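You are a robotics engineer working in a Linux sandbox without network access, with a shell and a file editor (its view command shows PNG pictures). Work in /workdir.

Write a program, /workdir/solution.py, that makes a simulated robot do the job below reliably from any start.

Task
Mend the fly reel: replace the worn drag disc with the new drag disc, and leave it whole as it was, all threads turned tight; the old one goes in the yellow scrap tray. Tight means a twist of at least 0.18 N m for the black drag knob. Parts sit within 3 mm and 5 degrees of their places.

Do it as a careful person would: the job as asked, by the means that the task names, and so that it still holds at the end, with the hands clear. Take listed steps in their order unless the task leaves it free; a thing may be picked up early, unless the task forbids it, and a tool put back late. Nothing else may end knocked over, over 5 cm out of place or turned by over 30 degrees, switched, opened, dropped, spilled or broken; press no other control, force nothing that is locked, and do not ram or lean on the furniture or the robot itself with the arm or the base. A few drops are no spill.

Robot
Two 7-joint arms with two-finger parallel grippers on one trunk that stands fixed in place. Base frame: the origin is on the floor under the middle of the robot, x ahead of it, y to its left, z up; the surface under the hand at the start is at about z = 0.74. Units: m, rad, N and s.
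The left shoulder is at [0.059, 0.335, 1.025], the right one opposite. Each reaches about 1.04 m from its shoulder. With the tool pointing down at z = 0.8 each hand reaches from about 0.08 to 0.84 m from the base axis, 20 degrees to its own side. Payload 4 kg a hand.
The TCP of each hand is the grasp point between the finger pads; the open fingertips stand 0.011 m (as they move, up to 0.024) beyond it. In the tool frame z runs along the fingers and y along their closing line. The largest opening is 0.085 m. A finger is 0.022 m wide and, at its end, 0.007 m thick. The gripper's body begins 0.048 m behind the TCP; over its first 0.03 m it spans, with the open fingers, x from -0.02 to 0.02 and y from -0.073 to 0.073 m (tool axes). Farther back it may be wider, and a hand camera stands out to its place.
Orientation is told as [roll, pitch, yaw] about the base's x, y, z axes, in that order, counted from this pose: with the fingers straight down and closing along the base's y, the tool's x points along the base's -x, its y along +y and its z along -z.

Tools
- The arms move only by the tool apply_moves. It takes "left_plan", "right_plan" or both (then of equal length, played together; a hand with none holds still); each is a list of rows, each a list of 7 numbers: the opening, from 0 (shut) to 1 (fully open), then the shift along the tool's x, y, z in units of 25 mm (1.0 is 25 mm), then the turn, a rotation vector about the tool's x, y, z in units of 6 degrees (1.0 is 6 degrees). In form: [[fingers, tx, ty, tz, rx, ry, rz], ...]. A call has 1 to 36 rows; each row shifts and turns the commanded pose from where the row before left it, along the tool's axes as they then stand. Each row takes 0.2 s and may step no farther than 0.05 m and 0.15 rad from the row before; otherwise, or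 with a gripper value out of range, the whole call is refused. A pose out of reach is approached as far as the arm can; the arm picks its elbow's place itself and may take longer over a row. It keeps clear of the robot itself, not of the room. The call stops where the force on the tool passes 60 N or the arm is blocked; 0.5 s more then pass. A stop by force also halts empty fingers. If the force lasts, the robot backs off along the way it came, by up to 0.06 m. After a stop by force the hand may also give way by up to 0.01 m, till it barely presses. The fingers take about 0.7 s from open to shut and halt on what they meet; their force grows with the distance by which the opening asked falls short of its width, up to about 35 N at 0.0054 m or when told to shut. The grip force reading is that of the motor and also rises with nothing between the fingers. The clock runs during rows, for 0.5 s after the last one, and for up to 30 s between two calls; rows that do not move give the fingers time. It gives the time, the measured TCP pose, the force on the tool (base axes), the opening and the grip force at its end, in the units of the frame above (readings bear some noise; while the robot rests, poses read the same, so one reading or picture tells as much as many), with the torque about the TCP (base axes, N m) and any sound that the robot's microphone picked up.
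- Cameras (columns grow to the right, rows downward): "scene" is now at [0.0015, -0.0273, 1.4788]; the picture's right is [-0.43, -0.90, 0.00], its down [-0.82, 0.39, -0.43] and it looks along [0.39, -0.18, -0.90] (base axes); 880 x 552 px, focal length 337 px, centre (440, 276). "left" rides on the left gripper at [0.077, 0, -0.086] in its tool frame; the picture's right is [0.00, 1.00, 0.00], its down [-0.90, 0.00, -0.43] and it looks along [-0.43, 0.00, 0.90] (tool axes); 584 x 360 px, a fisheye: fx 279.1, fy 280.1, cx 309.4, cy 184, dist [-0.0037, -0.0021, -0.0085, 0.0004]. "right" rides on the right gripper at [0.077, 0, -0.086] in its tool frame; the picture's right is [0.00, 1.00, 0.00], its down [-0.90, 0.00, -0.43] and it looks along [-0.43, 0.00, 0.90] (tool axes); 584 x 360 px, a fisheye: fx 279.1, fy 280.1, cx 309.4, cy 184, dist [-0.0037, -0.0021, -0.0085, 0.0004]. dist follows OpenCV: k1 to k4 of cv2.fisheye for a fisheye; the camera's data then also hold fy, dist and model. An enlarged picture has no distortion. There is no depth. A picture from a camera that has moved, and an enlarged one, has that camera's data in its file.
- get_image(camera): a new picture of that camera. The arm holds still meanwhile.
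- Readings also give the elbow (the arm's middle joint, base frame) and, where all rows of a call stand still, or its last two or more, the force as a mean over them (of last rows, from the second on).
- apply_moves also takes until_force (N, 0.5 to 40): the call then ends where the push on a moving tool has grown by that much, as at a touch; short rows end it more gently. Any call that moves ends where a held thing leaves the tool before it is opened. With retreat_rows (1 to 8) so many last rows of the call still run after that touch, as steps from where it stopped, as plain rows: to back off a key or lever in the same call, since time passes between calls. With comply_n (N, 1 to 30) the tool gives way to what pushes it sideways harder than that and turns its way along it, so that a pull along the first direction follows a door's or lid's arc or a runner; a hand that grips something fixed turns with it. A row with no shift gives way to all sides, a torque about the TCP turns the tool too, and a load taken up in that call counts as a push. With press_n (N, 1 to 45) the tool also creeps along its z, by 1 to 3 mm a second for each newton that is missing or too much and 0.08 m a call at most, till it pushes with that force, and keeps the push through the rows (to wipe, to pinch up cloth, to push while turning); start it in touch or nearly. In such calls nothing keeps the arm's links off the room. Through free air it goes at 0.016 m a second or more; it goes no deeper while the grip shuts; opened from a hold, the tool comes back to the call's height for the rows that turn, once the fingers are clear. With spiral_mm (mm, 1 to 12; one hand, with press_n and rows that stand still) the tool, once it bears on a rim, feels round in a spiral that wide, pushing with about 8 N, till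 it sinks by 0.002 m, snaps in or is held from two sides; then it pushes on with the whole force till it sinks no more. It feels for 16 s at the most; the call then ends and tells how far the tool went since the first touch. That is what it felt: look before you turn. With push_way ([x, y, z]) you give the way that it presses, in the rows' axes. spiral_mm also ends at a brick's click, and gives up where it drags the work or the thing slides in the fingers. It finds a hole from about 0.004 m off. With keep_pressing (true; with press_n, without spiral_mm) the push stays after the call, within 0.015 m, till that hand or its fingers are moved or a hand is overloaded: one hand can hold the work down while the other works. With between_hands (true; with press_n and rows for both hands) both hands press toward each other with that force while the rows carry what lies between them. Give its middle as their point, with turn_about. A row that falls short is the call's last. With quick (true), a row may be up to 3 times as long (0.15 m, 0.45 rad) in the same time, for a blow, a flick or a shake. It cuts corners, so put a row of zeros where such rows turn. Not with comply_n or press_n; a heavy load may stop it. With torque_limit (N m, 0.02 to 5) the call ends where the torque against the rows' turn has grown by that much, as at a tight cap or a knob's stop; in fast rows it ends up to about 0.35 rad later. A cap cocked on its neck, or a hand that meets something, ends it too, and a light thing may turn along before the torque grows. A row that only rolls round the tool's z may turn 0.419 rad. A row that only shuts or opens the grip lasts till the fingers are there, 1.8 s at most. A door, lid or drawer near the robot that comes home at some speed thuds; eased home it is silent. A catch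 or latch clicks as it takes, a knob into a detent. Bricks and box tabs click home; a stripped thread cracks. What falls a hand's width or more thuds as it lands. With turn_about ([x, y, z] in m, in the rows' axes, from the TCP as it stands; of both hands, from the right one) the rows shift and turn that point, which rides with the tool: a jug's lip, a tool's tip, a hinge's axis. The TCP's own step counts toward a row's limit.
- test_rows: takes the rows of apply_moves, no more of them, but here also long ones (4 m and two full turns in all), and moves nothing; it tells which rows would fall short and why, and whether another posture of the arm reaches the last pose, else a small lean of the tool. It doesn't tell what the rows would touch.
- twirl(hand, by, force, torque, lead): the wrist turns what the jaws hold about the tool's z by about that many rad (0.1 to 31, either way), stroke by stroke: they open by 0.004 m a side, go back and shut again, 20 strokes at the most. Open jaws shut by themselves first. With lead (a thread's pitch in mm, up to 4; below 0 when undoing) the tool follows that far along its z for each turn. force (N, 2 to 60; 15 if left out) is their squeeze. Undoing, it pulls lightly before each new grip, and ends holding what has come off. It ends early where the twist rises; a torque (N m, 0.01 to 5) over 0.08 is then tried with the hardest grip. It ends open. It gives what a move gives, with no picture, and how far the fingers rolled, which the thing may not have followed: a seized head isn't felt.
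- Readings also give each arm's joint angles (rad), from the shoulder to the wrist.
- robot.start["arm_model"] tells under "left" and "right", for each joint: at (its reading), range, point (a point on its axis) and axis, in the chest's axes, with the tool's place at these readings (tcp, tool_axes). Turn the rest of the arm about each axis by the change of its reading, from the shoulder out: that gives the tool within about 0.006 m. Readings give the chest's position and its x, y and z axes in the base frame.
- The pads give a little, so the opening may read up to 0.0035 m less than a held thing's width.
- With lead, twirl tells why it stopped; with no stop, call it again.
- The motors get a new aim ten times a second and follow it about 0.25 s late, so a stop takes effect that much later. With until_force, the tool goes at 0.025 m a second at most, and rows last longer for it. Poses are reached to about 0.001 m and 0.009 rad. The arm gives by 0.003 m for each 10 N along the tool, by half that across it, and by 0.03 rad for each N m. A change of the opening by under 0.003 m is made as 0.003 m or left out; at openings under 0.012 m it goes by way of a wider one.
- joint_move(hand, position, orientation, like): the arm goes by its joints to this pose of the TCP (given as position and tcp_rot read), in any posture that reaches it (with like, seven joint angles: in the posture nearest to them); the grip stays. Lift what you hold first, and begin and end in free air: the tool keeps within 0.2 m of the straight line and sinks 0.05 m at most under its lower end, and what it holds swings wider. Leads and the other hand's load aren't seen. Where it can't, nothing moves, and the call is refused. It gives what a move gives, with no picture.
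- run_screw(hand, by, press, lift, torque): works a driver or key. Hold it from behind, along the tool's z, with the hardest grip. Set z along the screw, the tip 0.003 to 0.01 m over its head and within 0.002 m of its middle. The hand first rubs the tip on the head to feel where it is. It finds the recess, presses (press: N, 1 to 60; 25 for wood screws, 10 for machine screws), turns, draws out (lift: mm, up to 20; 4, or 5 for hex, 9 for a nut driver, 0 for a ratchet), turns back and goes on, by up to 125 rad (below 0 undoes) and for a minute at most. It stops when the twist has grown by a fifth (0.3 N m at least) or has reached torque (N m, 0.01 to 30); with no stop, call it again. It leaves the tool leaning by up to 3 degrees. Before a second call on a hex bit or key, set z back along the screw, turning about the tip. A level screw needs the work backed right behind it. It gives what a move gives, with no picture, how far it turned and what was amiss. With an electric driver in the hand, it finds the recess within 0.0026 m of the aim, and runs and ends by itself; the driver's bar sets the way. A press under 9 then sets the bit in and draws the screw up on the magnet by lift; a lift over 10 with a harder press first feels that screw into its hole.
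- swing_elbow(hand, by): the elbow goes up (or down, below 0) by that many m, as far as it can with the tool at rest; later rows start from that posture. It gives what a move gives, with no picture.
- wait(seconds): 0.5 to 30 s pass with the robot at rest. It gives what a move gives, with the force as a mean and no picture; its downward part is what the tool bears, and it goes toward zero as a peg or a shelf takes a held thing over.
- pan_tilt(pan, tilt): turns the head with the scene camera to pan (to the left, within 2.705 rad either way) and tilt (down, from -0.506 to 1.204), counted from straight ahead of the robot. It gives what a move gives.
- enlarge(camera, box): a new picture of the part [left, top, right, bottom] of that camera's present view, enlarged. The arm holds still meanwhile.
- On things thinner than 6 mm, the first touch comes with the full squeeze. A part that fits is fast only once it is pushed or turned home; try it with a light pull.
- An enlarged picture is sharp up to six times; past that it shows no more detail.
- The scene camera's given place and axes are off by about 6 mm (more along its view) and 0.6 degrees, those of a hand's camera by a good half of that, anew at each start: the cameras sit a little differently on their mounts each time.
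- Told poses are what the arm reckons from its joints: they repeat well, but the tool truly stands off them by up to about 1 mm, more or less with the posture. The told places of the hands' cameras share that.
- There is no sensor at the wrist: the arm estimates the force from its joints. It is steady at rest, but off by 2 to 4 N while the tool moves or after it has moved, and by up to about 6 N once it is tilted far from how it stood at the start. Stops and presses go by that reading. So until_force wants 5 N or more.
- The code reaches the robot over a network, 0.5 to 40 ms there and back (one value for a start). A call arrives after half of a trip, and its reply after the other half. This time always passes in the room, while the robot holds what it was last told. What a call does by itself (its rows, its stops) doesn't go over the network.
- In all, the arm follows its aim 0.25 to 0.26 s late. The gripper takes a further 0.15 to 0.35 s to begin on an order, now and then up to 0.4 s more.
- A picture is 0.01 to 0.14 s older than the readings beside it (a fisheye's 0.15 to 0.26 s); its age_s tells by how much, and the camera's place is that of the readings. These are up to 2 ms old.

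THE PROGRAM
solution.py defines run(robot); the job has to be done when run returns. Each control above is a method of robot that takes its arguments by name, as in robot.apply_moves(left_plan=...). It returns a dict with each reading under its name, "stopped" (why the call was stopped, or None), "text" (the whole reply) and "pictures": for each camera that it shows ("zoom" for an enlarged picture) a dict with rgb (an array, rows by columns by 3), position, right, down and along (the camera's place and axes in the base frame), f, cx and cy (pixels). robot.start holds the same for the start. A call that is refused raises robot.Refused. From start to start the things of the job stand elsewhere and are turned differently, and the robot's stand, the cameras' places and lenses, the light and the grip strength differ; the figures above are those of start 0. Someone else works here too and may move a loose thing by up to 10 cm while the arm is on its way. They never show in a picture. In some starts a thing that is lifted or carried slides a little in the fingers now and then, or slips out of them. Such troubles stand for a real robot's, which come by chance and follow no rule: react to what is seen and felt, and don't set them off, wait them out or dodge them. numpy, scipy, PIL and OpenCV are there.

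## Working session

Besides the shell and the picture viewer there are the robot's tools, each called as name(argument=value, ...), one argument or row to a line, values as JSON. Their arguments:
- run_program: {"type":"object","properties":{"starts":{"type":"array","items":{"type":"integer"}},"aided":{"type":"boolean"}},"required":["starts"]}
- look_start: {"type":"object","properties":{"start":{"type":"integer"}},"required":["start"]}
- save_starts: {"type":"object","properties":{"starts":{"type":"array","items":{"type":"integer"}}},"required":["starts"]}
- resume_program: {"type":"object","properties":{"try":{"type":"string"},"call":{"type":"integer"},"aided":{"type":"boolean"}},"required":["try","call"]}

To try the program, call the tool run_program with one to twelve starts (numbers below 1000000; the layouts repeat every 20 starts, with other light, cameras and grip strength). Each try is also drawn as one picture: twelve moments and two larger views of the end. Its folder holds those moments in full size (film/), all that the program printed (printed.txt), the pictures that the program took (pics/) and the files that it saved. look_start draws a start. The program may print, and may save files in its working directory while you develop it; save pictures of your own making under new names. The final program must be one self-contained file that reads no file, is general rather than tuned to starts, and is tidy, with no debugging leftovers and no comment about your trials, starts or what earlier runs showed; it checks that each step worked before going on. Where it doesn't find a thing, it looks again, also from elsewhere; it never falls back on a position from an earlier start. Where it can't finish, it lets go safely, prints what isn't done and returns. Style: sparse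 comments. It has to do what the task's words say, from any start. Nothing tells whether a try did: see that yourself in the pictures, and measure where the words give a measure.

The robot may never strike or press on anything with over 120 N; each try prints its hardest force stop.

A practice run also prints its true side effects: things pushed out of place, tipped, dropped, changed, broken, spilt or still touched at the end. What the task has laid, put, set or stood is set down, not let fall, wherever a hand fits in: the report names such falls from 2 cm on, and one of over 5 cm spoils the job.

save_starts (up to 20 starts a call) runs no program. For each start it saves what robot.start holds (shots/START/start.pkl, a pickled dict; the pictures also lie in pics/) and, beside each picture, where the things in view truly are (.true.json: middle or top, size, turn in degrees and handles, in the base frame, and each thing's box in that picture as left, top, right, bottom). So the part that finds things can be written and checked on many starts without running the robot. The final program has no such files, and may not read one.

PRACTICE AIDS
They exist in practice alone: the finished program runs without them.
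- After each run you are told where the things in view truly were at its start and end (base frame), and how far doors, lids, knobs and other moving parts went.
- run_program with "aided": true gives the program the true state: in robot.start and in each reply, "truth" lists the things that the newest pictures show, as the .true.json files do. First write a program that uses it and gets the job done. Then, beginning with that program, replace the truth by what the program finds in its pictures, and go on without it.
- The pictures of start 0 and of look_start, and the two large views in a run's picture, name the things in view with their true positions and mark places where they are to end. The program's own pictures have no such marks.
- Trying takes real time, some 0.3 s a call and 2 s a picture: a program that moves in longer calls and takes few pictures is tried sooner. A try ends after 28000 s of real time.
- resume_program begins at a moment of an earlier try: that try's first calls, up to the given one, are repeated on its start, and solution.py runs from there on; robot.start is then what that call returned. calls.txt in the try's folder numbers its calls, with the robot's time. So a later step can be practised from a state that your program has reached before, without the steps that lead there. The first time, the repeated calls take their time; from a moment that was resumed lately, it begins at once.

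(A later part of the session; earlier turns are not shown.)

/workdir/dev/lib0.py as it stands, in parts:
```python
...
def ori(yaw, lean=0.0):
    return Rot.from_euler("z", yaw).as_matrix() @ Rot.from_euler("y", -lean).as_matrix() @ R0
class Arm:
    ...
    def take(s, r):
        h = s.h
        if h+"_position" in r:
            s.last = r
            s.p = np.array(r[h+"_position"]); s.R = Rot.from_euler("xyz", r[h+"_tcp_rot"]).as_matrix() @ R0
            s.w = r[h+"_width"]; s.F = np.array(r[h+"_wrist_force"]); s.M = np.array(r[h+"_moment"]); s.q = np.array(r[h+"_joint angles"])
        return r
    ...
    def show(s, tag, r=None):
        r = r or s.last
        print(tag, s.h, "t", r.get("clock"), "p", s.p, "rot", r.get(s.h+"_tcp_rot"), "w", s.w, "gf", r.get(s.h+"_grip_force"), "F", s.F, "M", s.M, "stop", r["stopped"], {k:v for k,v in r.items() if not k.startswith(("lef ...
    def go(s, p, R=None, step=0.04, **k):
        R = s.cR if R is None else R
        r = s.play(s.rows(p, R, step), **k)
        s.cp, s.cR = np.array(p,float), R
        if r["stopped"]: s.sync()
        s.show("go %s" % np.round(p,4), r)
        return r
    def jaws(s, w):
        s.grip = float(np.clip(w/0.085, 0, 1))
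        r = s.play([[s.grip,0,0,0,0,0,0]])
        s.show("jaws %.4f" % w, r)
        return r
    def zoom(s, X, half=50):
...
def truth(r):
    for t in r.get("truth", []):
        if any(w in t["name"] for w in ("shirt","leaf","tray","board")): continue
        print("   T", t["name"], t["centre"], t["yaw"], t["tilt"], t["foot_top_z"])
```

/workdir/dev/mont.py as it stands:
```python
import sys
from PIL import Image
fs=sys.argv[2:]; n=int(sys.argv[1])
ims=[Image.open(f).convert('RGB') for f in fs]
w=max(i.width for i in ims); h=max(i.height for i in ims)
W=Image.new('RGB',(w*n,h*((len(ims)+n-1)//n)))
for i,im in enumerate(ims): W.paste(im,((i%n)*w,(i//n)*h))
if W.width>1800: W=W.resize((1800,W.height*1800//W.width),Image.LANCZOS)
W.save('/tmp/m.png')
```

```bash
cd /workdir; cat runs/006_start0/printed.txt | cut -c1-330;  python3 dev/mont.py 4 $(ls runs/006_start0/pics/*zoom.png)
```

```text
jaws 0.0520 left t 308.5 p [0.5253 0.0309 0.8396] rot [0.0, 0.003, -0.492] w 0.052 gf 0.1 F [-0.3  0.3  1. ] M [-0.03 -0.07  0.03] stop None {}
go [0.526 0.032 0.811] left t 310.1 p [0.5257 0.0308 0.8105] rot [0.002, -0.005, -0.492] w 0.052 gf 0.0 F [1.2 0.7 0.6] M [-0.14  0.1   0.05] stop None {}
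jaws 0.0000 left t 311.8 p [0.5258 0.0311 0.8105] rot [0.002, -0.005, -0.492] w 0.0367 gf 34.7 F [0.1 0.1 0.3] M [ 0.01 -0.12  0.05] stop None {}
go [0.526 0.032 0.87 ] left t 313.5 p [0.5257 0.0305 0.8701] rot [0.002, -0.005, -0.492] w 0.0367 gf 35.1 F [-1.3  0.5 -2.6] M [-0.12 -0.14 -0.05] stop None {}
   T fly reel frame [0.538, 0.025, 0.774] -118.0 0 [0.74, 0.809]
   T new drag disc [0.575, 0.19, 0.761] -90.0 0 [0.757, 0.766]
   T brass pressure plate [0.525, 0.031, 0.849] -118.0 0 [0.845, 0.853]
   T gold reel spool [0.461, 0.3, 0.757] -90.0 0 [0.74, 0.775]
   T black drag knob [0.471, 0.19, 0.752] -91.0 0 [0.74, 0.764]
   T worn drag disc [0.525, 0.031, 0.781] -118.0 0 [0.777, 0.786]
go [0.4  0.1  0.87] left t 314.8 p [0.3995 0.0986 0.8695] rot [0.0, -0.003, 0.0] w 0.0367 gf 34.3 F [-0.4 -1.  -1.8] M [ 0.21 -0.06 -0.01] stop None {}
go [0.4   0.1   0.775] left t 316.1 p [0.4001 0.0997 0.7737] rot [0.0, -0.002, -0.002] w 0.0367 gf 34.6 F [-0.8  0.  -0.2] M [-0.03  0.01  0.08] stop None {}
go [0.4   0.1   0.755] left t 318.2 p [0.4002 0.0994 0.7646] rot [0.002, -0.002, -0.002] w 0.0367 gf 34.7 F [ 0.5 -1.3  0.7] M [0.19 0.04 0.12] stop stopped in row 8 (left hand): the force on the tool changed by as much as was asked; the commanded pose now lies on the row's line, as far along as the tool got {'stopped in row 8 (
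jaws 0.0560 left t 319.6 p [0.4002 0.0994 0.7647] rot [0.002, -0.002, -0.002] w 0.0559 gf 0.0 F [ 0.6 -1.6  0.5] M [0.13 0.02 0.12] stop None {}
go [0.4  0.1  0.87] left t 320.6 p [0.3994 0.1    0.8702] rot [0.0, -0.003, -0.002] w 0.0559 gf 0.1 F [ 0.8 -1.5 -1.1] M [0.1  0.05 0.1 ] stop None {}
go [0.526 0.032 0.87 ] left t 322.0 p [0.5256 0.0322 0.8699] rot [0.004, 0.004, -0.487] w 0.0559 gf 0.1 F [ 0.4 -0.4  0.5] M [ 0.11 -0.04  0.1 ] stop None {}
go [0.526 0.032 0.83 ] left t 322.9 p [0.5263 0.0325 0.8306] rot [0.002, -0.002, -0.485] w 0.0559 gf 0.0 F [-0.2 -1.2 -0.5] M [ 0.19 -0.05  0.  ] stop None {}
go [0.526  0.032  0.8005] left t 324.6 p [0.5264 0.0319 0.8006] rot [0.003, -0.002, -0.485] w 0.0559 gf 0.1 F [0.3 0.9 0.2] M [-0.08 -0.02  0.13] stop None {}
jaws 0.0000 left t 326.2 p [0.5264 0.0319 0.8008] rot [0.003, -0.002, -0.485] w 0.042 gf 34.8 F [0.3 0.9 0.2] M [-0.08 -0.02  0.1 ] stop None {}
go [0.526 0.032 0.87 ] left t 328.1 p [0.5257 0.0316 0.87  ] rot [0.003, -0.004, -0.485] w 0.042 gf 35.2 F [ 0.3 -0.4 -1.7] M [0.02 0.04 0.1 ] stop None {}
   T fly reel frame [0.538, 0.025, 0.774] -118.0 0 [0.74, 0.809]
   T new drag disc [0.575, 0.19, 0.761] -90.0 0 [0.757, 0.766]
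   T brass pressure plate [0.4, 0.099, 0.744] -90.0 0 [0.74, 0.748]
   T gold reel spool [0.461, 0.3, 0.757] -90.0 0 [0.74, 0.775]
   T black drag knob [0.471, 0.19, 0.752] -91.0 0 [0.74, 0.764]
   T worn drag disc [0.525, 0.032, 0.851] -118.0 0 [0.847, 0.856]
go [0.38 0.   0.87] left t 329.5 p [ 0.3799 -0.0002  0.8706] rot [-0.001, -0.005, 0.005] w 0.042 gf 34.9 F [-0.1 -0.3 -1.1] M [ 0.09 -0.04 -0.03] stop None {}
go [0.38  0.    0.775] left t 330.6 p [0.3804 0.0002 0.7747] rot [-0.002, -0.005, 0.002] w 0.042 gf 34.5 F [ 0.5 -0.1 -0.2] M [-0.05 -0.05 -0.05] stop None {}
go [0.38  0.    0.755] left t 332.9 p [0.3802 0.0003 0.7636] rot [-0.002, -0.003, 0.002] w 0.042 gf 34.5 F [0.6 0.1 0.2] M [0.02 0.12 0.03] stop stopped in row 9 (left hand): the force on the tool changed by as much as was asked; the commanded pose now lies on the row's line, as far along as the tool got {'stopped in row 9 (left
jaws 0.0560 left t 334.1 p [0.3802 0.0003 0.7636] rot [-0.002, -0.003, 0.002] w 0.0559 gf 0.1 F [ 0.7  0.  -0.2] M [-0.01  0.1   0.04] stop None {}
go [0.38 0.   0.87] left t 335.3 p [0.3795 0.0001 0.8704] rot [-0.002, 0.0, 0.0] w 0.0559 gf 0.1 F [ 1.  -0.5 -1.1] M [0.05 0.2  0.07] stop None {}
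go [0.526 0.032 0.87 ] left t 336.8 p [0.5262 0.0319 0.8698] rot [-0.004, 0.002, -0.489] w 0.0559 gf 0.0 F [-0.2 -0.2 -0.2] M [ 0.01  0.01 -0.08] stop None {}
go [0.546 0.022 0.85 ] left t 338.5 p [0.5461 0.0219 0.8503] rot [0.004, -0.599, -0.494] w 0.0559 gf 0.1 F [-0.2  0.3  1.4] M [-0.04 -0.07 -0.02] stop None {}
go [0.526 0.032 0.87 ] left t 340.2 p [0.5264 0.0313 0.8707] rot [0.004, 0.0, -0.487] w 0.0559 gf 0.1 F [1.1 0.6 0.3] M [-0.08  0.04  0.01] stop None {}
go [0.575 0.19  0.87 ] left t 341.7 p [0.5751 0.1898 0.8705] rot [0.0, 0.002, -0.003] w 0.0559 gf 0.0 F [-0.2 -1.   0.1] M [ 0.09 -0.03  0.  ] stop None {}
go [0.575 0.19  0.8  ] left t 342.6 p [0.575  0.1895 0.7999] rot [0.002, 0.0, -0.005] w 0.0559 gf 0.1 F [-0.4  0.3  0.3] M [-0.06 -0.03 -0.09] stop None {}
go [0.575 0.19  0.781] left t 343.9 p [0.5755 0.1894 0.7808] rot [0.002, 0.0, -0.007] w 0.0559 gf 0.1 F [-0.3  0.7 -0.6] M [-0.12 -0.06  0.09] stop None {}
jaws 0.0000 left t 345.6 p [0.5755 0.1893 0.7811] rot [0.002, 0.0, 0.0] w 0.042 gf 34.1 F [-0.3 -0.1 -0.3] M [-0.04 -0.07  0.16] stop None {}
go [0.575 0.19  0.87 ] left t 346.8 p [0.5756 0.1892 0.871 ] rot [0.002, 0.0, 0.0] w 0.042 gf 34.4 F [ 0.8 -0.1  0.4] M [0.   0.12 0.  ] stop None {}
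go [0.526 0.032 0.87 ] left t 348.5 p [0.5255 0.0311 0.8705] rot [0.002, 0.0, -0.492] w 0.042 gf 34.7 F [ 0.5 -0.2 -1.1] M [-0.06  0.04 -0.11] stop None {}
   T fly reel frame [0.538, 0.025, 0.774] -118.0 0 [0.74, 0.809]
   T new drag disc [0.525, 0.031, 0.851] -118.0 0 [0.846, 0.856]
   T brass pressure plate [0.4, 0.099, 0.744] -90.0 0 [0.74, 0.748]
   T gold reel spool [0.461, 0.3, 0.757] -90.0 0 [0.74, 0.775]
   T black drag knob [0.471, 0.19, 0.752] -91.0 0 [0.74, 0.764]
   T worn drag disc [0.38, 0.0, 0.744] -90.0 0 [0.74, 0.749]
go [0.526 0.032 0.84 ] left t 349.2 p [0.5261 0.0313 0.8407] rot [0.0, 0.0, -0.491] w 0.042 gf 34.2 F [ 0.4  0.1 -0.7] M [-0.13  0.02 -0.05] stop None {}
go [0.526 0.032 0.795] left t 354.2 p [0.5266 0.0317 0.8012] rot [0.002, 0.002, -0.491] w 0.042 gf 34.7 F [-0.1 -0.3  0.4] M [ 0.02 -0.03 -0.03] stop stopped in row 22 (left hand): the force on the tool changed by as much as was asked; the commanded pose now lies on the row's line, as far along as the tool got {'stopped in row 2
   T fly reel frame [0.538, 0.025, 0.774] -118.0 0 [0.74, 0.809]
   T new drag disc [0.526, 0.032, 0.782] -118.0 0 [0.777, 0.786]
   T brass pressure plate [0.4, 0.099, 0.744] -90.0 0 [0.74, 0.748]
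   T gold reel spool [0.461, 0.3, 0.757] -90.0 0 [0.74, 0.775]
   T black drag knob [0.471, 0.19, 0.752] -91.0 0 [0.74, 0.764]
   T worn drag disc [0.38, 0.0, 0.744] -90.0 0 [0.74, 0.749]
```

View /tmp/m.png

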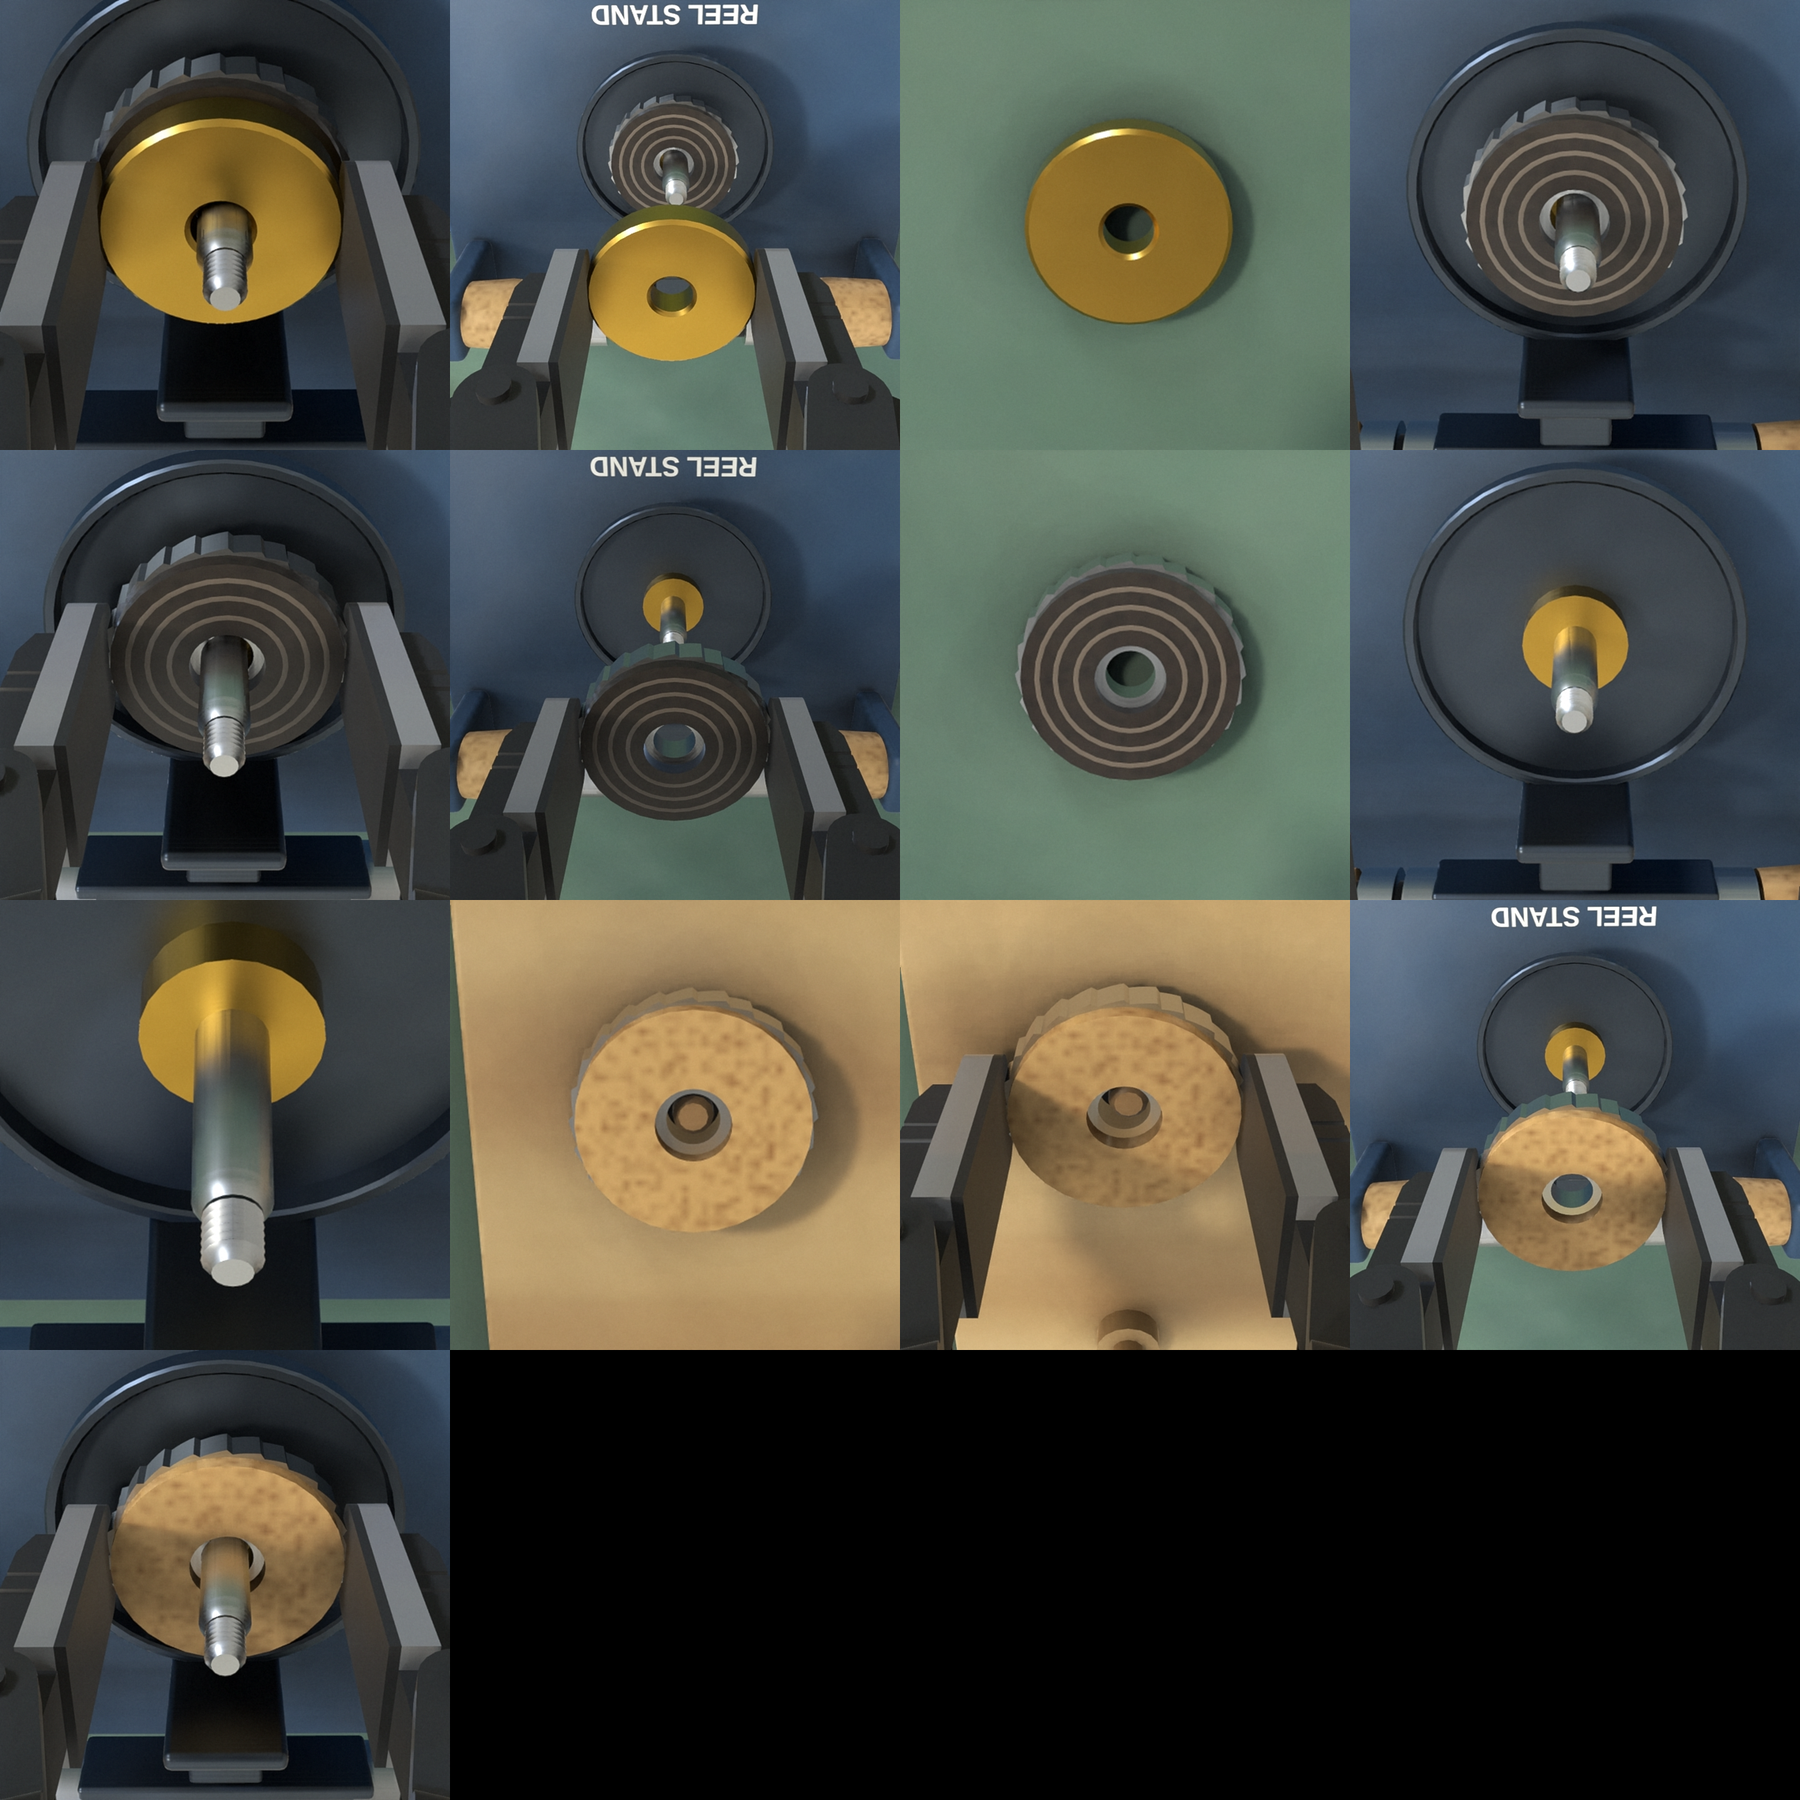

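```bash
cd /workdir; tail -1 runs/006_start0/calls.txt; sed -i 's/ and k not in ("text"/ and not k.startswith("stopped") and k not in ("text"/; s/"stop", r\["stopped"\]/"stop", (r["stopped"] or "")[:150]/' dev/lib0.py; cat dev/lib0.py - > solution.py <<'EOF'
def run(robot):
    L = Arm(robot, "left")
    c = np.array([0.526,0.032,0.0]); yaw = np.radians(-28)
    z = lambda h: c+[0,0,h]
    L.jaws(0.052)
    L.go(z(0.87), ori(yaw))
    L.zoom(z(0.79),60)
    for P, zg, w, zs in (([0.4,0.099,0],0.7645,0.052,0.8105),([0.461,0.3,0],0.766,0.085,0.803),([0.471,0.19,0],0.7785,0.045,0.84)):
        P=np.array(P)
        L.jaws(w)
        L.go(P+[0,0,0.88], ori(0))
        L.go(P+[0,0,0.80], ori(0))
        L.go(P+[0,0,zg], ori(0), step=0.005, until_force=8)
        L.jaws(0)
        L.go(P+[0,0,0.88], ori(0))
        L.go(z(0.88), ori(yaw))
        L.zoom(z(0.83),100)
        L.go(z(0.86), ori(yaw))
        L.go(z(zs-0.004), ori(yaw), step=0.002, until_force=6)
        L.zoom(z(0.80),100)
        truth(robot.get_image(camera="left"))
        if w==0.045: break
        L.jaws(w)
        L.go(z(0.88), ori(yaw))
    for i in range(6):
        r = L.take(robot.twirl(hand="left", by=12, lead=1.0, force=30, torque=0.25)); L.show("twirl", r)
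        truth(robot.get_image(camera="left"))
        if r["stopped"]: break
    print(r["text"])
    L.zoom(z(0.81),100)
EOF
```

```text
148 354.3 s get_image
```

resume_program(
  try="006_start0",
  call=148,
  aided=true,
)

```text
start 0: the program ran to its end; ended at 586 s after 52 calls; force stops 0; side effects: none; picture: runs/007_start0/film.png
truly, at the start (base frame, m): fly reel frame middle [0.538, 0.025, 0.774], turned -118.0 degrees; new drag disc middle [0.575, 0.19, 0.761], turned -90.0 degrees; gold reel spool middle [0.526, 0.032, 0.794], turned -118.0 degrees; black drag knob middle [0.526, 0.032, 0.814], turned -118.0 degrees; worn tray top [0.629, -0.199, 0.744], turned -70.0 degrees; yellow scrap tray middle [0.629, -0.199, 0.751], turned -70.0 degrees; reel parts board middle [0.61, 0.245, 0.751], turned -90.0 degrees; orange club t-shirt middle [0.689, -0.486, 0.779], its own corners (two of the hem, then the upper outer ends) [[0.592, -0.502, 0.746], [0.681, -0.519, 0.746], [0.762, -0.55, 0.745], [0.653, -0.405, 0.745]], the middle of its top edge [0.788, -0.449, 0.755], 21% lying open; fly reel leaflet middle [0.86, -0.018, 0.873], turned -90.0 degrees; shirt basket middle [0.69, -0.49, 0.772], turned -90.0 degrees
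truly, at the end (base frame, m): fly reel frame middle [0.538, 0.026, 0.774], turned -118.0 degrees; new drag disc middle [0.526, 0.032, 0.781], turned -118.0 degrees; brass pressure plate middle [0.525, 0.032, 0.79], turned -118.0 degrees; gold reel spool middle [0.526, 0.032, 0.794], turned -118.0 degrees; black drag knob middle [0.525, 0.032, 0.814], turned -132.0 degrees; worn drag disc middle [0.38, 0.0, 0.744], turned -90.0 degrees; worn tray top [0.629, -0.199, 0.744], turned -70.0 degrees; reel parts board middle [0.61, 0.245, 0.751], turned -90.0 degrees; yellow scrap tray middle [0.629, -0.199, 0.751], turned -70.0 degrees; fly reel leaflet middle [0.86, -0.018, 0.873], turned -90.0 degrees; orange club t-shirt middle [0.689, -0.486, 0.779], its own corners (two of the hem, then the upper outer ends) [[0.592, -0.502, 0.746], [0.681, -0.519, 0.746], [0.762, -0.55, 0.745], [0.653, -0.405, 0.745]], the middle of its top edge [0.788, -0.449, 0.755], 21% lying open; shirt basket middle [0.69, -0.49, 0.772], turned -90.0 degrees
okes': 5}
   T fly reel frame [0.538, 0.026, 0.774] -118.0 0 [0.74, 0.809]
   T new drag disc [0.526, 0.032, 0.781] -118.0 0 [0.777, 0.786]
   T brass pressure plate [0.525, 0.032, 0.79] -118.0 0 [0.786, 0.794]
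   T gold reel spool [0.526, 0.032, 0.794] -118.0 0 [0.777, 0.812]
   T black drag knob [0.525, 0.032, 0.816] -55.0 0 [0.804, 0.828]
   T worn drag disc [0.38, 0.0, 0.744] -90.0 0 [0.74, 0.749]
twirl left t 571.0 p [0.5251 0.0321 0.8436] rot [0.029, -0.021, 1.204] w 0.0435 gf 0.1 F [ 0.7 -1.3  0.2] M [ 0.26  0.04 -0.02] stop  {'fingers rolled': 12.008, 'strokes': 5}
   T fly reel frame [0.538, 0.026, 0.774] -118.0 0 [0.74, 0.809]
   T new drag disc [0.526, 0.032, 0.781] -118.0 0 [0.777, 0.786]
   T brass pressure plate [0.525, 0.032, 0.79] -118.0 0 [0.786, 0.794]
   T gold reel spool [0.526, 0.032, 0.794] -118.0 0 [0.777, 0.812]
   T black drag knob [0.525, 0.032, 0.814] -23.0 0 [0.802, 0.826]
   T worn drag disc [0.38, 0.0, 0.744] -90.0 0 [0.74, 0.749]
twirl left t 585.9 p [0.5256 0.0315 0.8436] rot [0.016, 0.032, -0.679] w 0.044 gf 0.1 F [ 1.4 -1.4  0.1] M [ 0.17  0.15 -0.03] stop the twist at the wrist rose to the torque asked for {'fingers rolled': 1.257, 'strokes': 3}
   T fly reel frame [0.538, 0.026, 0.774] -118.0 0 [0.74, 0.809]
   T new drag disc [0.526, 0.032, 0.781] -118.0 0 [0.777, 0.786]
   T brass pressure plate [0.525, 0.032, 0.79] -118.0 0 [0.786, 0.794]
   T gold reel spool [0.526, 0.032, 0.794] -118.0 0 [0.777, 0.812]
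   T black drag knob [0.525, 0.032, 0.814] -132.0 0 [0.802, 0.826]
   T worn drag disc [0.38, 0.0, 0.744] -90.0 0 [0.74, 0.749]
clock: 585.9
left_position: [0.5256, 0.0315, 0.8436]
left_tcp_rot: [0.016, 0.032, -0.679]
left_wrist_force: [1.4, -1.4, 0.1]
left_mean force: [1.41, -1.28, 0.12]
left_moment: [0.17, 0.15, -0.03]
left_width: 0.044
left_grip_force: 0.1
left_joint angles: [0.171, 0.949, -0.834, 1.335, 0.719, 1.199, 2.745]
left_elbow: [0.3961, 0.279, 1.273]
right_position: [0.5112, -0.1842, 1.0025]
right_tcp_rot: [0.0, 0.0, 0.0]
right_wrist_force: [0.7, -1.0, -0.1]
right_mean force: [0.62, -1.02, -0.03]
right_moment: [0.36, 0.23, -0.15]
right_width: 0.0852
right_grip_force: 0.0
right_joint angles: [-0.199, 0.567, -0.855, 1.429, 0.429, 1.337, 2.464]
right_elbow: [0.2758, -0.3809, 1.3818]
chest position: [-0.0001, -0.0, 1.0248]
chest axes: [[1.0, 0.0, 0.0], [0.0, 1.0, 0.0], [0.0, 0.0, 1.0]]
head pan, tilt: [-0.443, 1.129]
fingers rolled: 1.257
strokes: 3
stopped: the twist at the wrist rose to the torque asked for
```

```bash
cd /workdir; grep -v -E "T (worn|new)" runs/007_start0/printed.txt | cut -c1-330;  python3 dev/mont.py 4 $(ls runs/007_start0/pics/*zoom.png)
```

```text
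jaws 0.0520 left t 355.4 p [0.5263 0.0318 0.8012] rot [0.002, 0.002, -0.49] w 0.052 gf 0.0 F [ 0.2 -0.5 -0.2] M [ 0.02 -0.02 -0.03] stop  {}
go [0.526 0.032 0.87 ] left t 356.4 p [0.5257 0.0314 0.8705] rot [0.002, 0.0, -0.49] w 0.052 gf 0.1 F [ 0.1 -0.6 -0.7] M [ 0.01 -0.01 -0.02] stop  {}
jaws 0.0520 left t 357.2 p [0.5259 0.0319 0.87  ] rot [0.002, 0.002, -0.49] w 0.052 gf 0.0 F [ 0.  -0.8 -0.1] M [0.05 0.07 0.  ] stop  {}
go [0.4   0.099 0.88 ] left t 358.5 p [0.3991 0.099  0.8806] rot [0.0, 0.0, 0.002] w 0.052 gf 0.1 F [ 0.2 -1.4  0.9] M [ 0.21 -0.06 -0.05] stop  {}
go [0.4   0.099 0.8  ] left t 359.4 p [0.3995 0.0991 0.7997] rot [0.002, 0.002, 0.002] w 0.052 gf 0.1 F [-1.6 -0.2  0.5] M [ 0.01 -0.33 -0.05] stop  {}
go [0.4    0.099  0.7645] left t 361.5 p [0.3993 0.099  0.7642] rot [0.002, 0.002, 0.002] w 0.052 gf 0.0 F [ 0.4 -0.1  0.1] M [0.04 0.02 0.06] stop  {}
jaws 0.0000 left t 363.3 p [0.3995 0.0989 0.7647] rot [0.002, 0.0, 0.002] w 0.0367 gf 35.2 F [ 0.6 -0.5  0. ] M [0.14 0.03 0.06] stop  {}
go [0.4   0.099 0.88 ] left t 364.4 p [0.3991 0.0988 0.8806] rot [0.002, 0.0, 0.002] w 0.0367 gf 35.2 F [ 0.8  1.4 -1.1] M [-0.25  0.25 -0.01] stop  {}
go [0.526 0.032 0.88 ] left t 365.7 p [0.5258 0.0325 0.8791] rot [-0.006, 0.002, -0.487] w 0.0367 gf 34.7 F [ 0.1  0.5 -1.4] M [-0.12 -0.15  0.04] stop  {}
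go [0.526 0.032 0.86 ] left t 366.4 p [0.5261 0.0319 0.8598] rot [-0.006, 0.0, -0.487] w 0.0367 gf 34.8 F [-0.1 -0.7  0.6] M [ 0.05 -0.1   0.04] stop  {}
go [0.526  0.032  0.8065] left t 372.7 p [0.5258 0.0314 0.8109] rot [-0.003, 0.002, -0.489] w 0.0367 gf 34.3 F [0.6 0.1 0. ] M [ 0.04 -0.05 -0.06] stop stopped in row 27 (left hand): the force on the tool changed by as much as was asked; the commanded pose now lies on the row's line, as far along as t {}
   T fly reel frame [0.538, 0.025, 0.774] -118.0 0 [0.74, 0.809]
   T brass pressure plate [0.526, 0.031, 0.79] -118.0 0 [0.786, 0.794]
   T gold reel spool [0.461, 0.3, 0.757] -90.0 0 [0.74, 0.775]
   T black drag knob [0.471, 0.19, 0.752] -91.0 0 [0.74, 0.764]
jaws 0.0520 left t 373.8 p [0.5258 0.0314 0.8109] rot [-0.003, 0.002, -0.489] w 0.052 gf 0.0 F [ 0.8 -0.1 -0.5] M [ 0.02 -0.01 -0.06] stop  {}
go [0.526 0.032 0.88 ] left t 374.9 p [0.5261 0.0321 0.8807] rot [0.005, -0.002, -0.488] w 0.052 gf 0.0 F [ 1.2 -1.2 -1.1] M [ 0.2   0.17 -0.03] stop  {}
jaws 0.0850 left t 376.0 p [0.5264 0.0321 0.8797] rot [0.005, -0.002, -0.487] w 0.0852 gf 0.0 F [ 1.2 -1.7 -0.9] M [ 0.24  0.09 -0.03] stop  {}
go [0.461 0.3   0.88 ] left t 378.1 p [0.4606 0.3008 0.8797] rot [-0.003, -0.002, 0.0] w 0.0852 gf 0.1 F [ 1.5 -0.2  0.9] M [-0.02  0.21  0.  ] stop  {}
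go [0.461 0.3   0.8  ] left t 379.0 p [0.4609 0.3008 0.7994] rot [0.0, 0.0, -0.002] w 0.0852 gf 0.0 F [-0.5  0.2 -0.6] M [ 0.06 -0.12  0.03] stop  {}
go [0.461 0.3   0.766] left t 380.9 p [0.461  0.3002 0.7654] rot [-0.002, -0.002, 0.0] w 0.0852 gf 0.1 F [ 0.3 -0.6  0.2] M [0.07 0.04 0.09] stop  {}
jaws 0.0000 left t 382.5 p [0.4605 0.3004 0.7662] rot [0.0, -0.002, 0.0] w 0.06 gf 34.0 F [ 0.2 -0.2  0.3] M [0.09 0.01 0.02] stop  {}
go [0.461 0.3   0.88 ] left t 383.6 p [0.4609 0.3004 0.8801] rot [0.0, -0.002, 0.0] w 0.06 gf 34.6 F [ 0.3 -1.  -0.2] M [ 0.14  0.07 -0.02] stop  {}
go [0.526 0.032 0.88 ] left t 385.6 p [0.5257 0.0311 0.879 ] rot [0.002, 0.0, -0.487] w 0.06 gf 35.0 F [ 0.8 -0.4 -0.7] M [ 0.03  0.1  -0.07] stop  {}
go [0.526 0.032 0.86 ] left t 386.3 p [0.5257 0.0327 0.8593] rot [0.0, -0.004, -0.487] w 0.06 gf 34.3 F [ 0.7 -0.8  0.6] M [0.06 0.1  0.09] stop  {}
go [0.526 0.032 0.799] left t 393.2 p [0.5254 0.032  0.8031] rot [0.0, -0.004, -0.487] w 0.06 gf 34.5 F [-0.3  0.4 -0.3] M [-0.07 -0.09  0.07] stop stopped in row 31 (left hand): the force on the tool changed by as much as was asked; the commanded pose now lies on the row's line, as far along as t {}
   T fly reel frame [0.538, 0.025, 0.774] -118.0 0 [0.74, 0.809]
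   T brass pressure plate [0.526, 0.031, 0.79] -118.0 0 [0.786, 0.794]
   T gold reel spool [0.526, 0.032, 0.794] -118.0 0 [0.777, 0.812]
   T black drag knob [0.471, 0.19, 0.752] -91.0 0 [0.74, 0.764]
jaws 0.0850 left t 394.9 p [0.5255 0.032  0.8031] rot [0.0, -0.004, -0.487] w 0.0852 gf 0.0 F [ 0.   0.2 -0.7] M [-0.11 -0.06  0.08] stop  {}
go [0.526 0.032 0.88 ] left t 395.9 p [0.5266 0.0322 0.8802] rot [0.0, 0.0, -0.494] w 0.0852 gf 0.0 F [ 1.  -0.9 -1.2] M [0.13 0.07 0.01] stop  {}
jaws 0.0450 left t 397.2 p [0.5267 0.0319 0.8803] rot [0.0, 0.0, -0.494] w 0.0452 gf 0.1 F [ 0.1 -0.3 -0.9] M [ 0.09 -0.11 -0.03] stop  {}
go [0.471 0.19  0.88 ] left t 398.9 p [0.4711 0.1903 0.8803] rot [0.003, 0.0, -0.005] w 0.0452 gf 0.0 F [ 0.6 -1.7  0.2] M [ 0.33  0.02 -0.11] stop  {}
go [0.471 0.19  0.8  ] left t 399.9 p [0.4718 0.1905 0.8001] rot [0.003, 0.002, -0.003] w 0.0452 gf 0.1 F [ 0.4 -0.8 -1.1] M [0.19 0.04 0.09] stop  {}
go [0.471  0.19   0.7785] left t 401.4 p [0.4723 0.191  0.7788] rot [0.003, 0.002, -0.003] w 0.0452 gf 0.1 F [ 0.5 -0.4  1.1] M [ 0.    0.16 -0.17] stop  {}
jaws 0.0000 left t 403.2 p [0.4719 0.1907 0.7788] rot [0.003, 0.002, -0.003] w 0.0292 gf 34.4 F [ 0.  -0.2  1.1] M [-0.12  0.   -0.01] stop  {}
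go [0.471 0.19  0.88 ] left t 404.5 p [0.472  0.19   0.8806] rot [0.003, 0.002, -0.003] w 0.0292 gf 34.9 F [-0.2 -0.1 -0.4] M [ 0.06  0.   -0.01] stop  {}
go [0.526 0.032 0.88 ] left t 406.2 p [0.5263 0.0317 0.8795] rot [0.0, 0.004, -0.49] w 0.0292 gf 34.8 F [ 0.4 -0.4  0. ] M [0.09 0.   0.08] stop  {}
go [0.526 0.032 0.86 ] left t 407.0 p [0.5268 0.0323 0.8592] rot [0.002, 0.002, -0.489] w 0.0292 gf 34.5 F [ 0.7 -1.3 -0.8] M [ 0.3   0.08 -0.06] stop  {}
go [0.526 0.032 0.836] left t 409.2 p [0.5263 0.0315 0.8469] rot [0.005, 0.004, -0.491] w 0.0292 gf 35.2 F [ 0.  -1.5  1. ] M [ 0.27 -0.08  0.05] stop stopped in row 8 (left hand): the force on the tool changed by as much as was asked; the commanded pose now lies on the row's line, as far along as th {}
   T fly reel frame [0.538, 0.026, 0.774] -118.0 0 [0.74, 0.809]
   T brass pressure plate [0.525, 0.032, 0.79] -118.0 0 [0.786, 0.794]
   T gold reel spool [0.526, 0.032, 0.794] -118.0 0 [0.777, 0.812]
   T black drag knob [0.525, 0.032, 0.82] -119.0 0 [0.808, 0.832]
twirl left t 459.2 p [0.5248 0.0319 0.8454] rot [-0.012, -0.013, -3.075] w 0.044 gf 0.1 F [ 0.5 -2.3 -0.2] M [ 0.3   0.05 -0.06] stop  {'fingers rolled': 12.008, 'strokes': 5}
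   T fly reel frame [0.538, 0.026, 0.774] -118.0 0 [0.74, 0.809]
   T brass pressure plate [0.525, 0.032, 0.79] -118.0 0 [0.786, 0.794]
   T gold reel spool [0.526, 0.032, 0.794] -118.0 0 [0.777, 0.812]
   T black drag knob [0.525, 0.032, 0.818] -87.0 0 [0.806, 0.83]
twirl left t 509.3 p [0.525  0.033  0.8449] rot [0.031, -0.004, 0.639] w 0.0428 gf 0.1 F [ 1.8 -0.2 -1. ] M [ 0.06  0.25 -0.08] stop  {'fingers rolled': 12.008, 'strokes': 5}
   T fly reel frame [0.538, 0.026, 0.774] -118.0 0 [0.74, 0.809]
   T brass pressure plate [0.525, 0.032, 0.79] -118.0 0 [0.786, 0.794]
   T gold reel spool [0.526, 0.032, 0.794] -118.0 0 [0.777, 0.812]
   T black drag knob [0.525, 0.032, 0.816] -55.0 0 [0.804, 0.828]
twirl left t 571.0 p [0.5251 0.0321 0.8436] rot [0.029, -0.021, 1.204] w 0.0435 gf 0.1 F [ 0.7 -1.3  0.2] M [ 0.26  0.04 -0.02] stop  {'fingers rolled': 12.008, 'strokes': 5}
   T fly reel frame [0.538, 0.026, 0.774] -118.0 0 [0.74, 0.809]
   T brass pressure plate [0.525, 0.032, 0.79] -118.0 0 [0.786, 0.794]
   T gold reel spool [0.526, 0.032, 0.794] -118.0 0 [0.777, 0.812]
   T black drag knob [0.525, 0.032, 0.814] -23.0 0 [0.802, 0.826]
twirl left t 585.9 p [0.5256 0.0315 0.8436] rot [0.016, 0.032, -0.679] w 0.044 gf 0.1 F [ 1.4 -1.4  0.1] M [ 0.17  0.15 -0.03] stop the twist at the wrist rose to the torque asked for {'fingers rolled': 1.257, 'strokes': 3}
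   T fly reel frame [0.538, 0.026, 0.774] -118.0 0 [0.74, 0.809]
   T brass pressure plate [0.525, 0.032, 0.79] -118.0 0 [0.786, 0.794]
   T gold reel spool [0.526, 0.032, 0.794] -118.0 0 [0.777, 0.812]
   T black drag knob [0.525, 0.032, 0.814] -132.0 0 [0.802, 0.826]
clock: 585.9
left_position: [0.5256, 0.0315, 0.8436]
left_tcp_rot: [0.016, 0.032, -0.679]
left_wrist_force: [1.4, -1.4, 0.1]
left_mean force: [1.41, -1.28, 0.12]
left_moment: [0.17, 0.15, -0.03]
left_width: 0.044
left_grip_force: 0.1
left_joint angles: [0.171, 0.949, -0.834, 1.335, 0.719, 1.199, 2.745]
left_elbow: [0.3961, 0.279, 1.273]
right_position: [0.5112, -0.1842, 1.0025]
right_tcp_rot: [0.0, 0.0, 0.0]
right_wrist_force: [0.7, -1.0, -0.1]
right_mean force: [0.62, -1.02, -0.03]
right_moment: [0.36, 0.23, -0.15]
right_width: 0.0852
right_grip_force: 0.0
right_joint angles: [-0.199, 0.567, -0.855, 1.429, 0.429, 1.337, 2.464]
right_elbow: [0.2758, -0.3809, 1.3818]
chest position: [-0.0001, -0.0, 1.0248]
chest axes: [[1.0, 0.0, 0.0], [0.0, 1.0, 0.0], [0.0, 0.0, 1.0]]
head pan, tilt: [-0.443, 1.129]
fingers rolled: 1.257
strokes: 3
stopped: the twist at the wrist rose to the torque asked for
```

View /tmp/m.png

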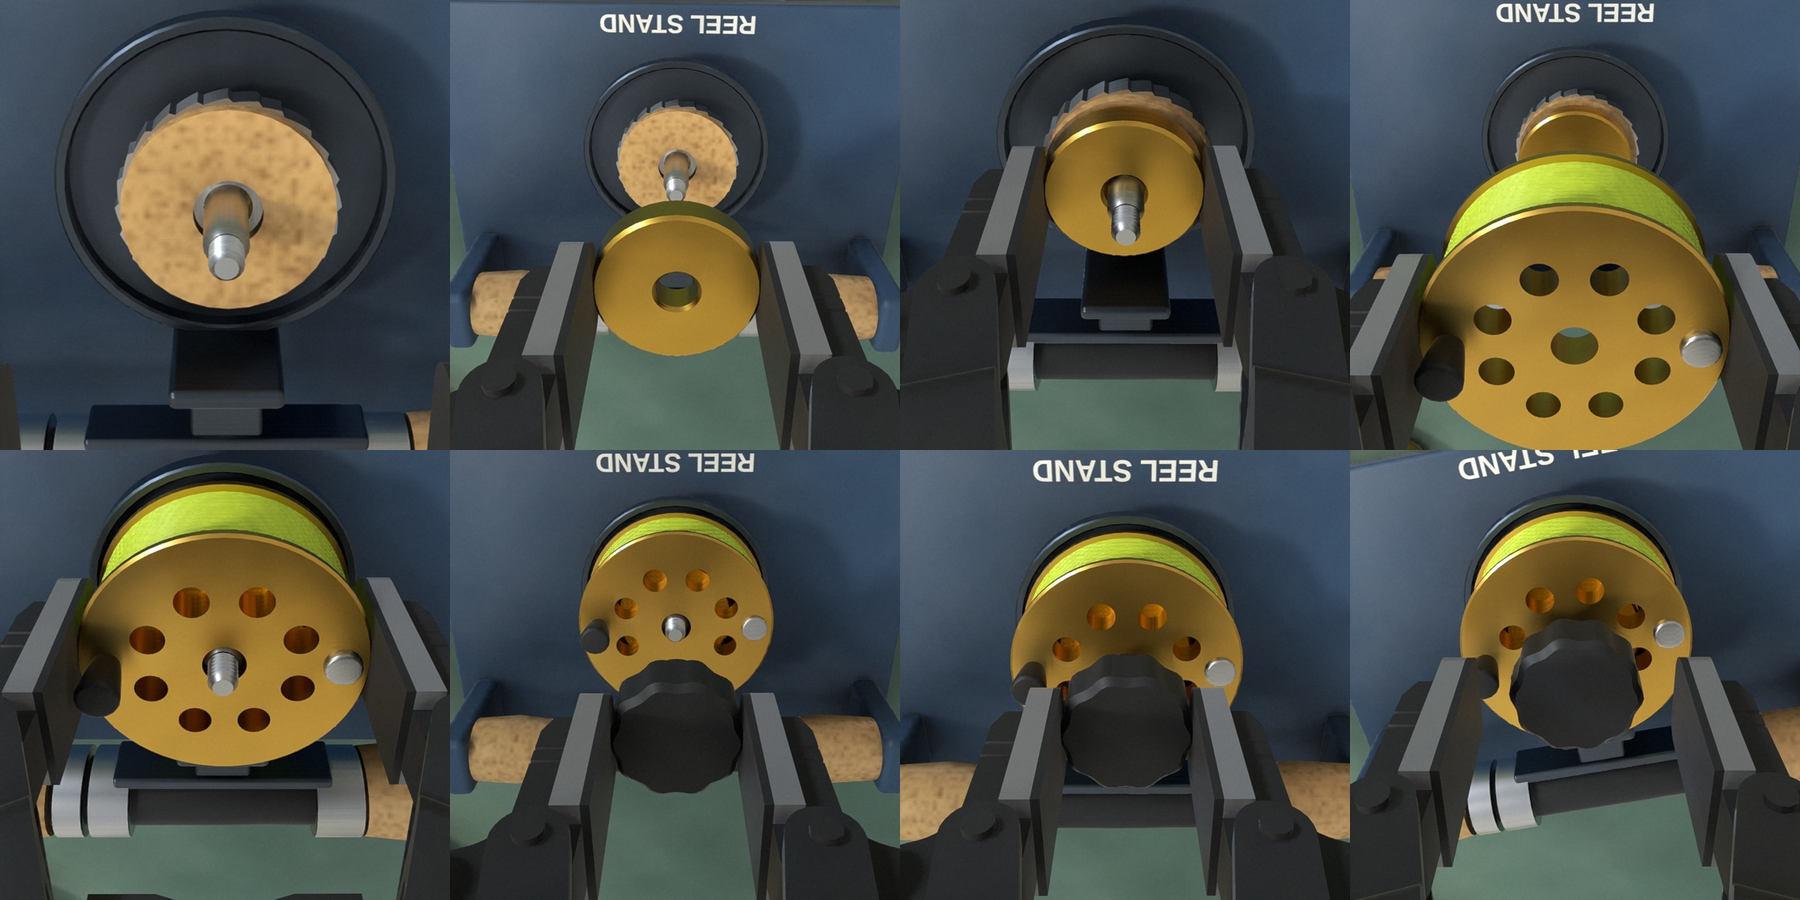

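```bash
cd /workdir; tail -8 runs/007_start0/calls.txt; cat dev/lib0.py - > solution.py <<'EOF'
def run(robot):
    L = Arm(robot, "left")
    c = np.array([0.5256,0.032,0.0]); yaw = np.radians(0)
    z = lambda h: c+[0,0,h]
    def kn():
        t = {t["name"]:t for t in robot.get_image(camera="left")["truth"]}
        print("    knob", t["black drag knob"]["yaw"], t["black drag knob"]["centre"], "frame", t["fly reel frame"]["yaw"], t["fly reel frame"]["centre"], "spool", t["gold reel spool"]["yaw"])
    L.go(z(0.839), ori(yaw))
    L.jaws(0)
    kn()
    for i in range(8):
        yaw += np.radians(6); L.go(z(0.839), ori(yaw)); kn()
    for i in range(24):
        yaw -= np.radians(3); L.go(z(0.839), ori(yaw)); kn()
EOF
```

```text
193 459.2 s get_image
194 509.3 s twirl
195 509.3 s get_image
196 571.0 s twirl
197 571.0 s get_image
198 585.9 s twirl
199 585.9 s get_image
200 585.9 s enlarge
```

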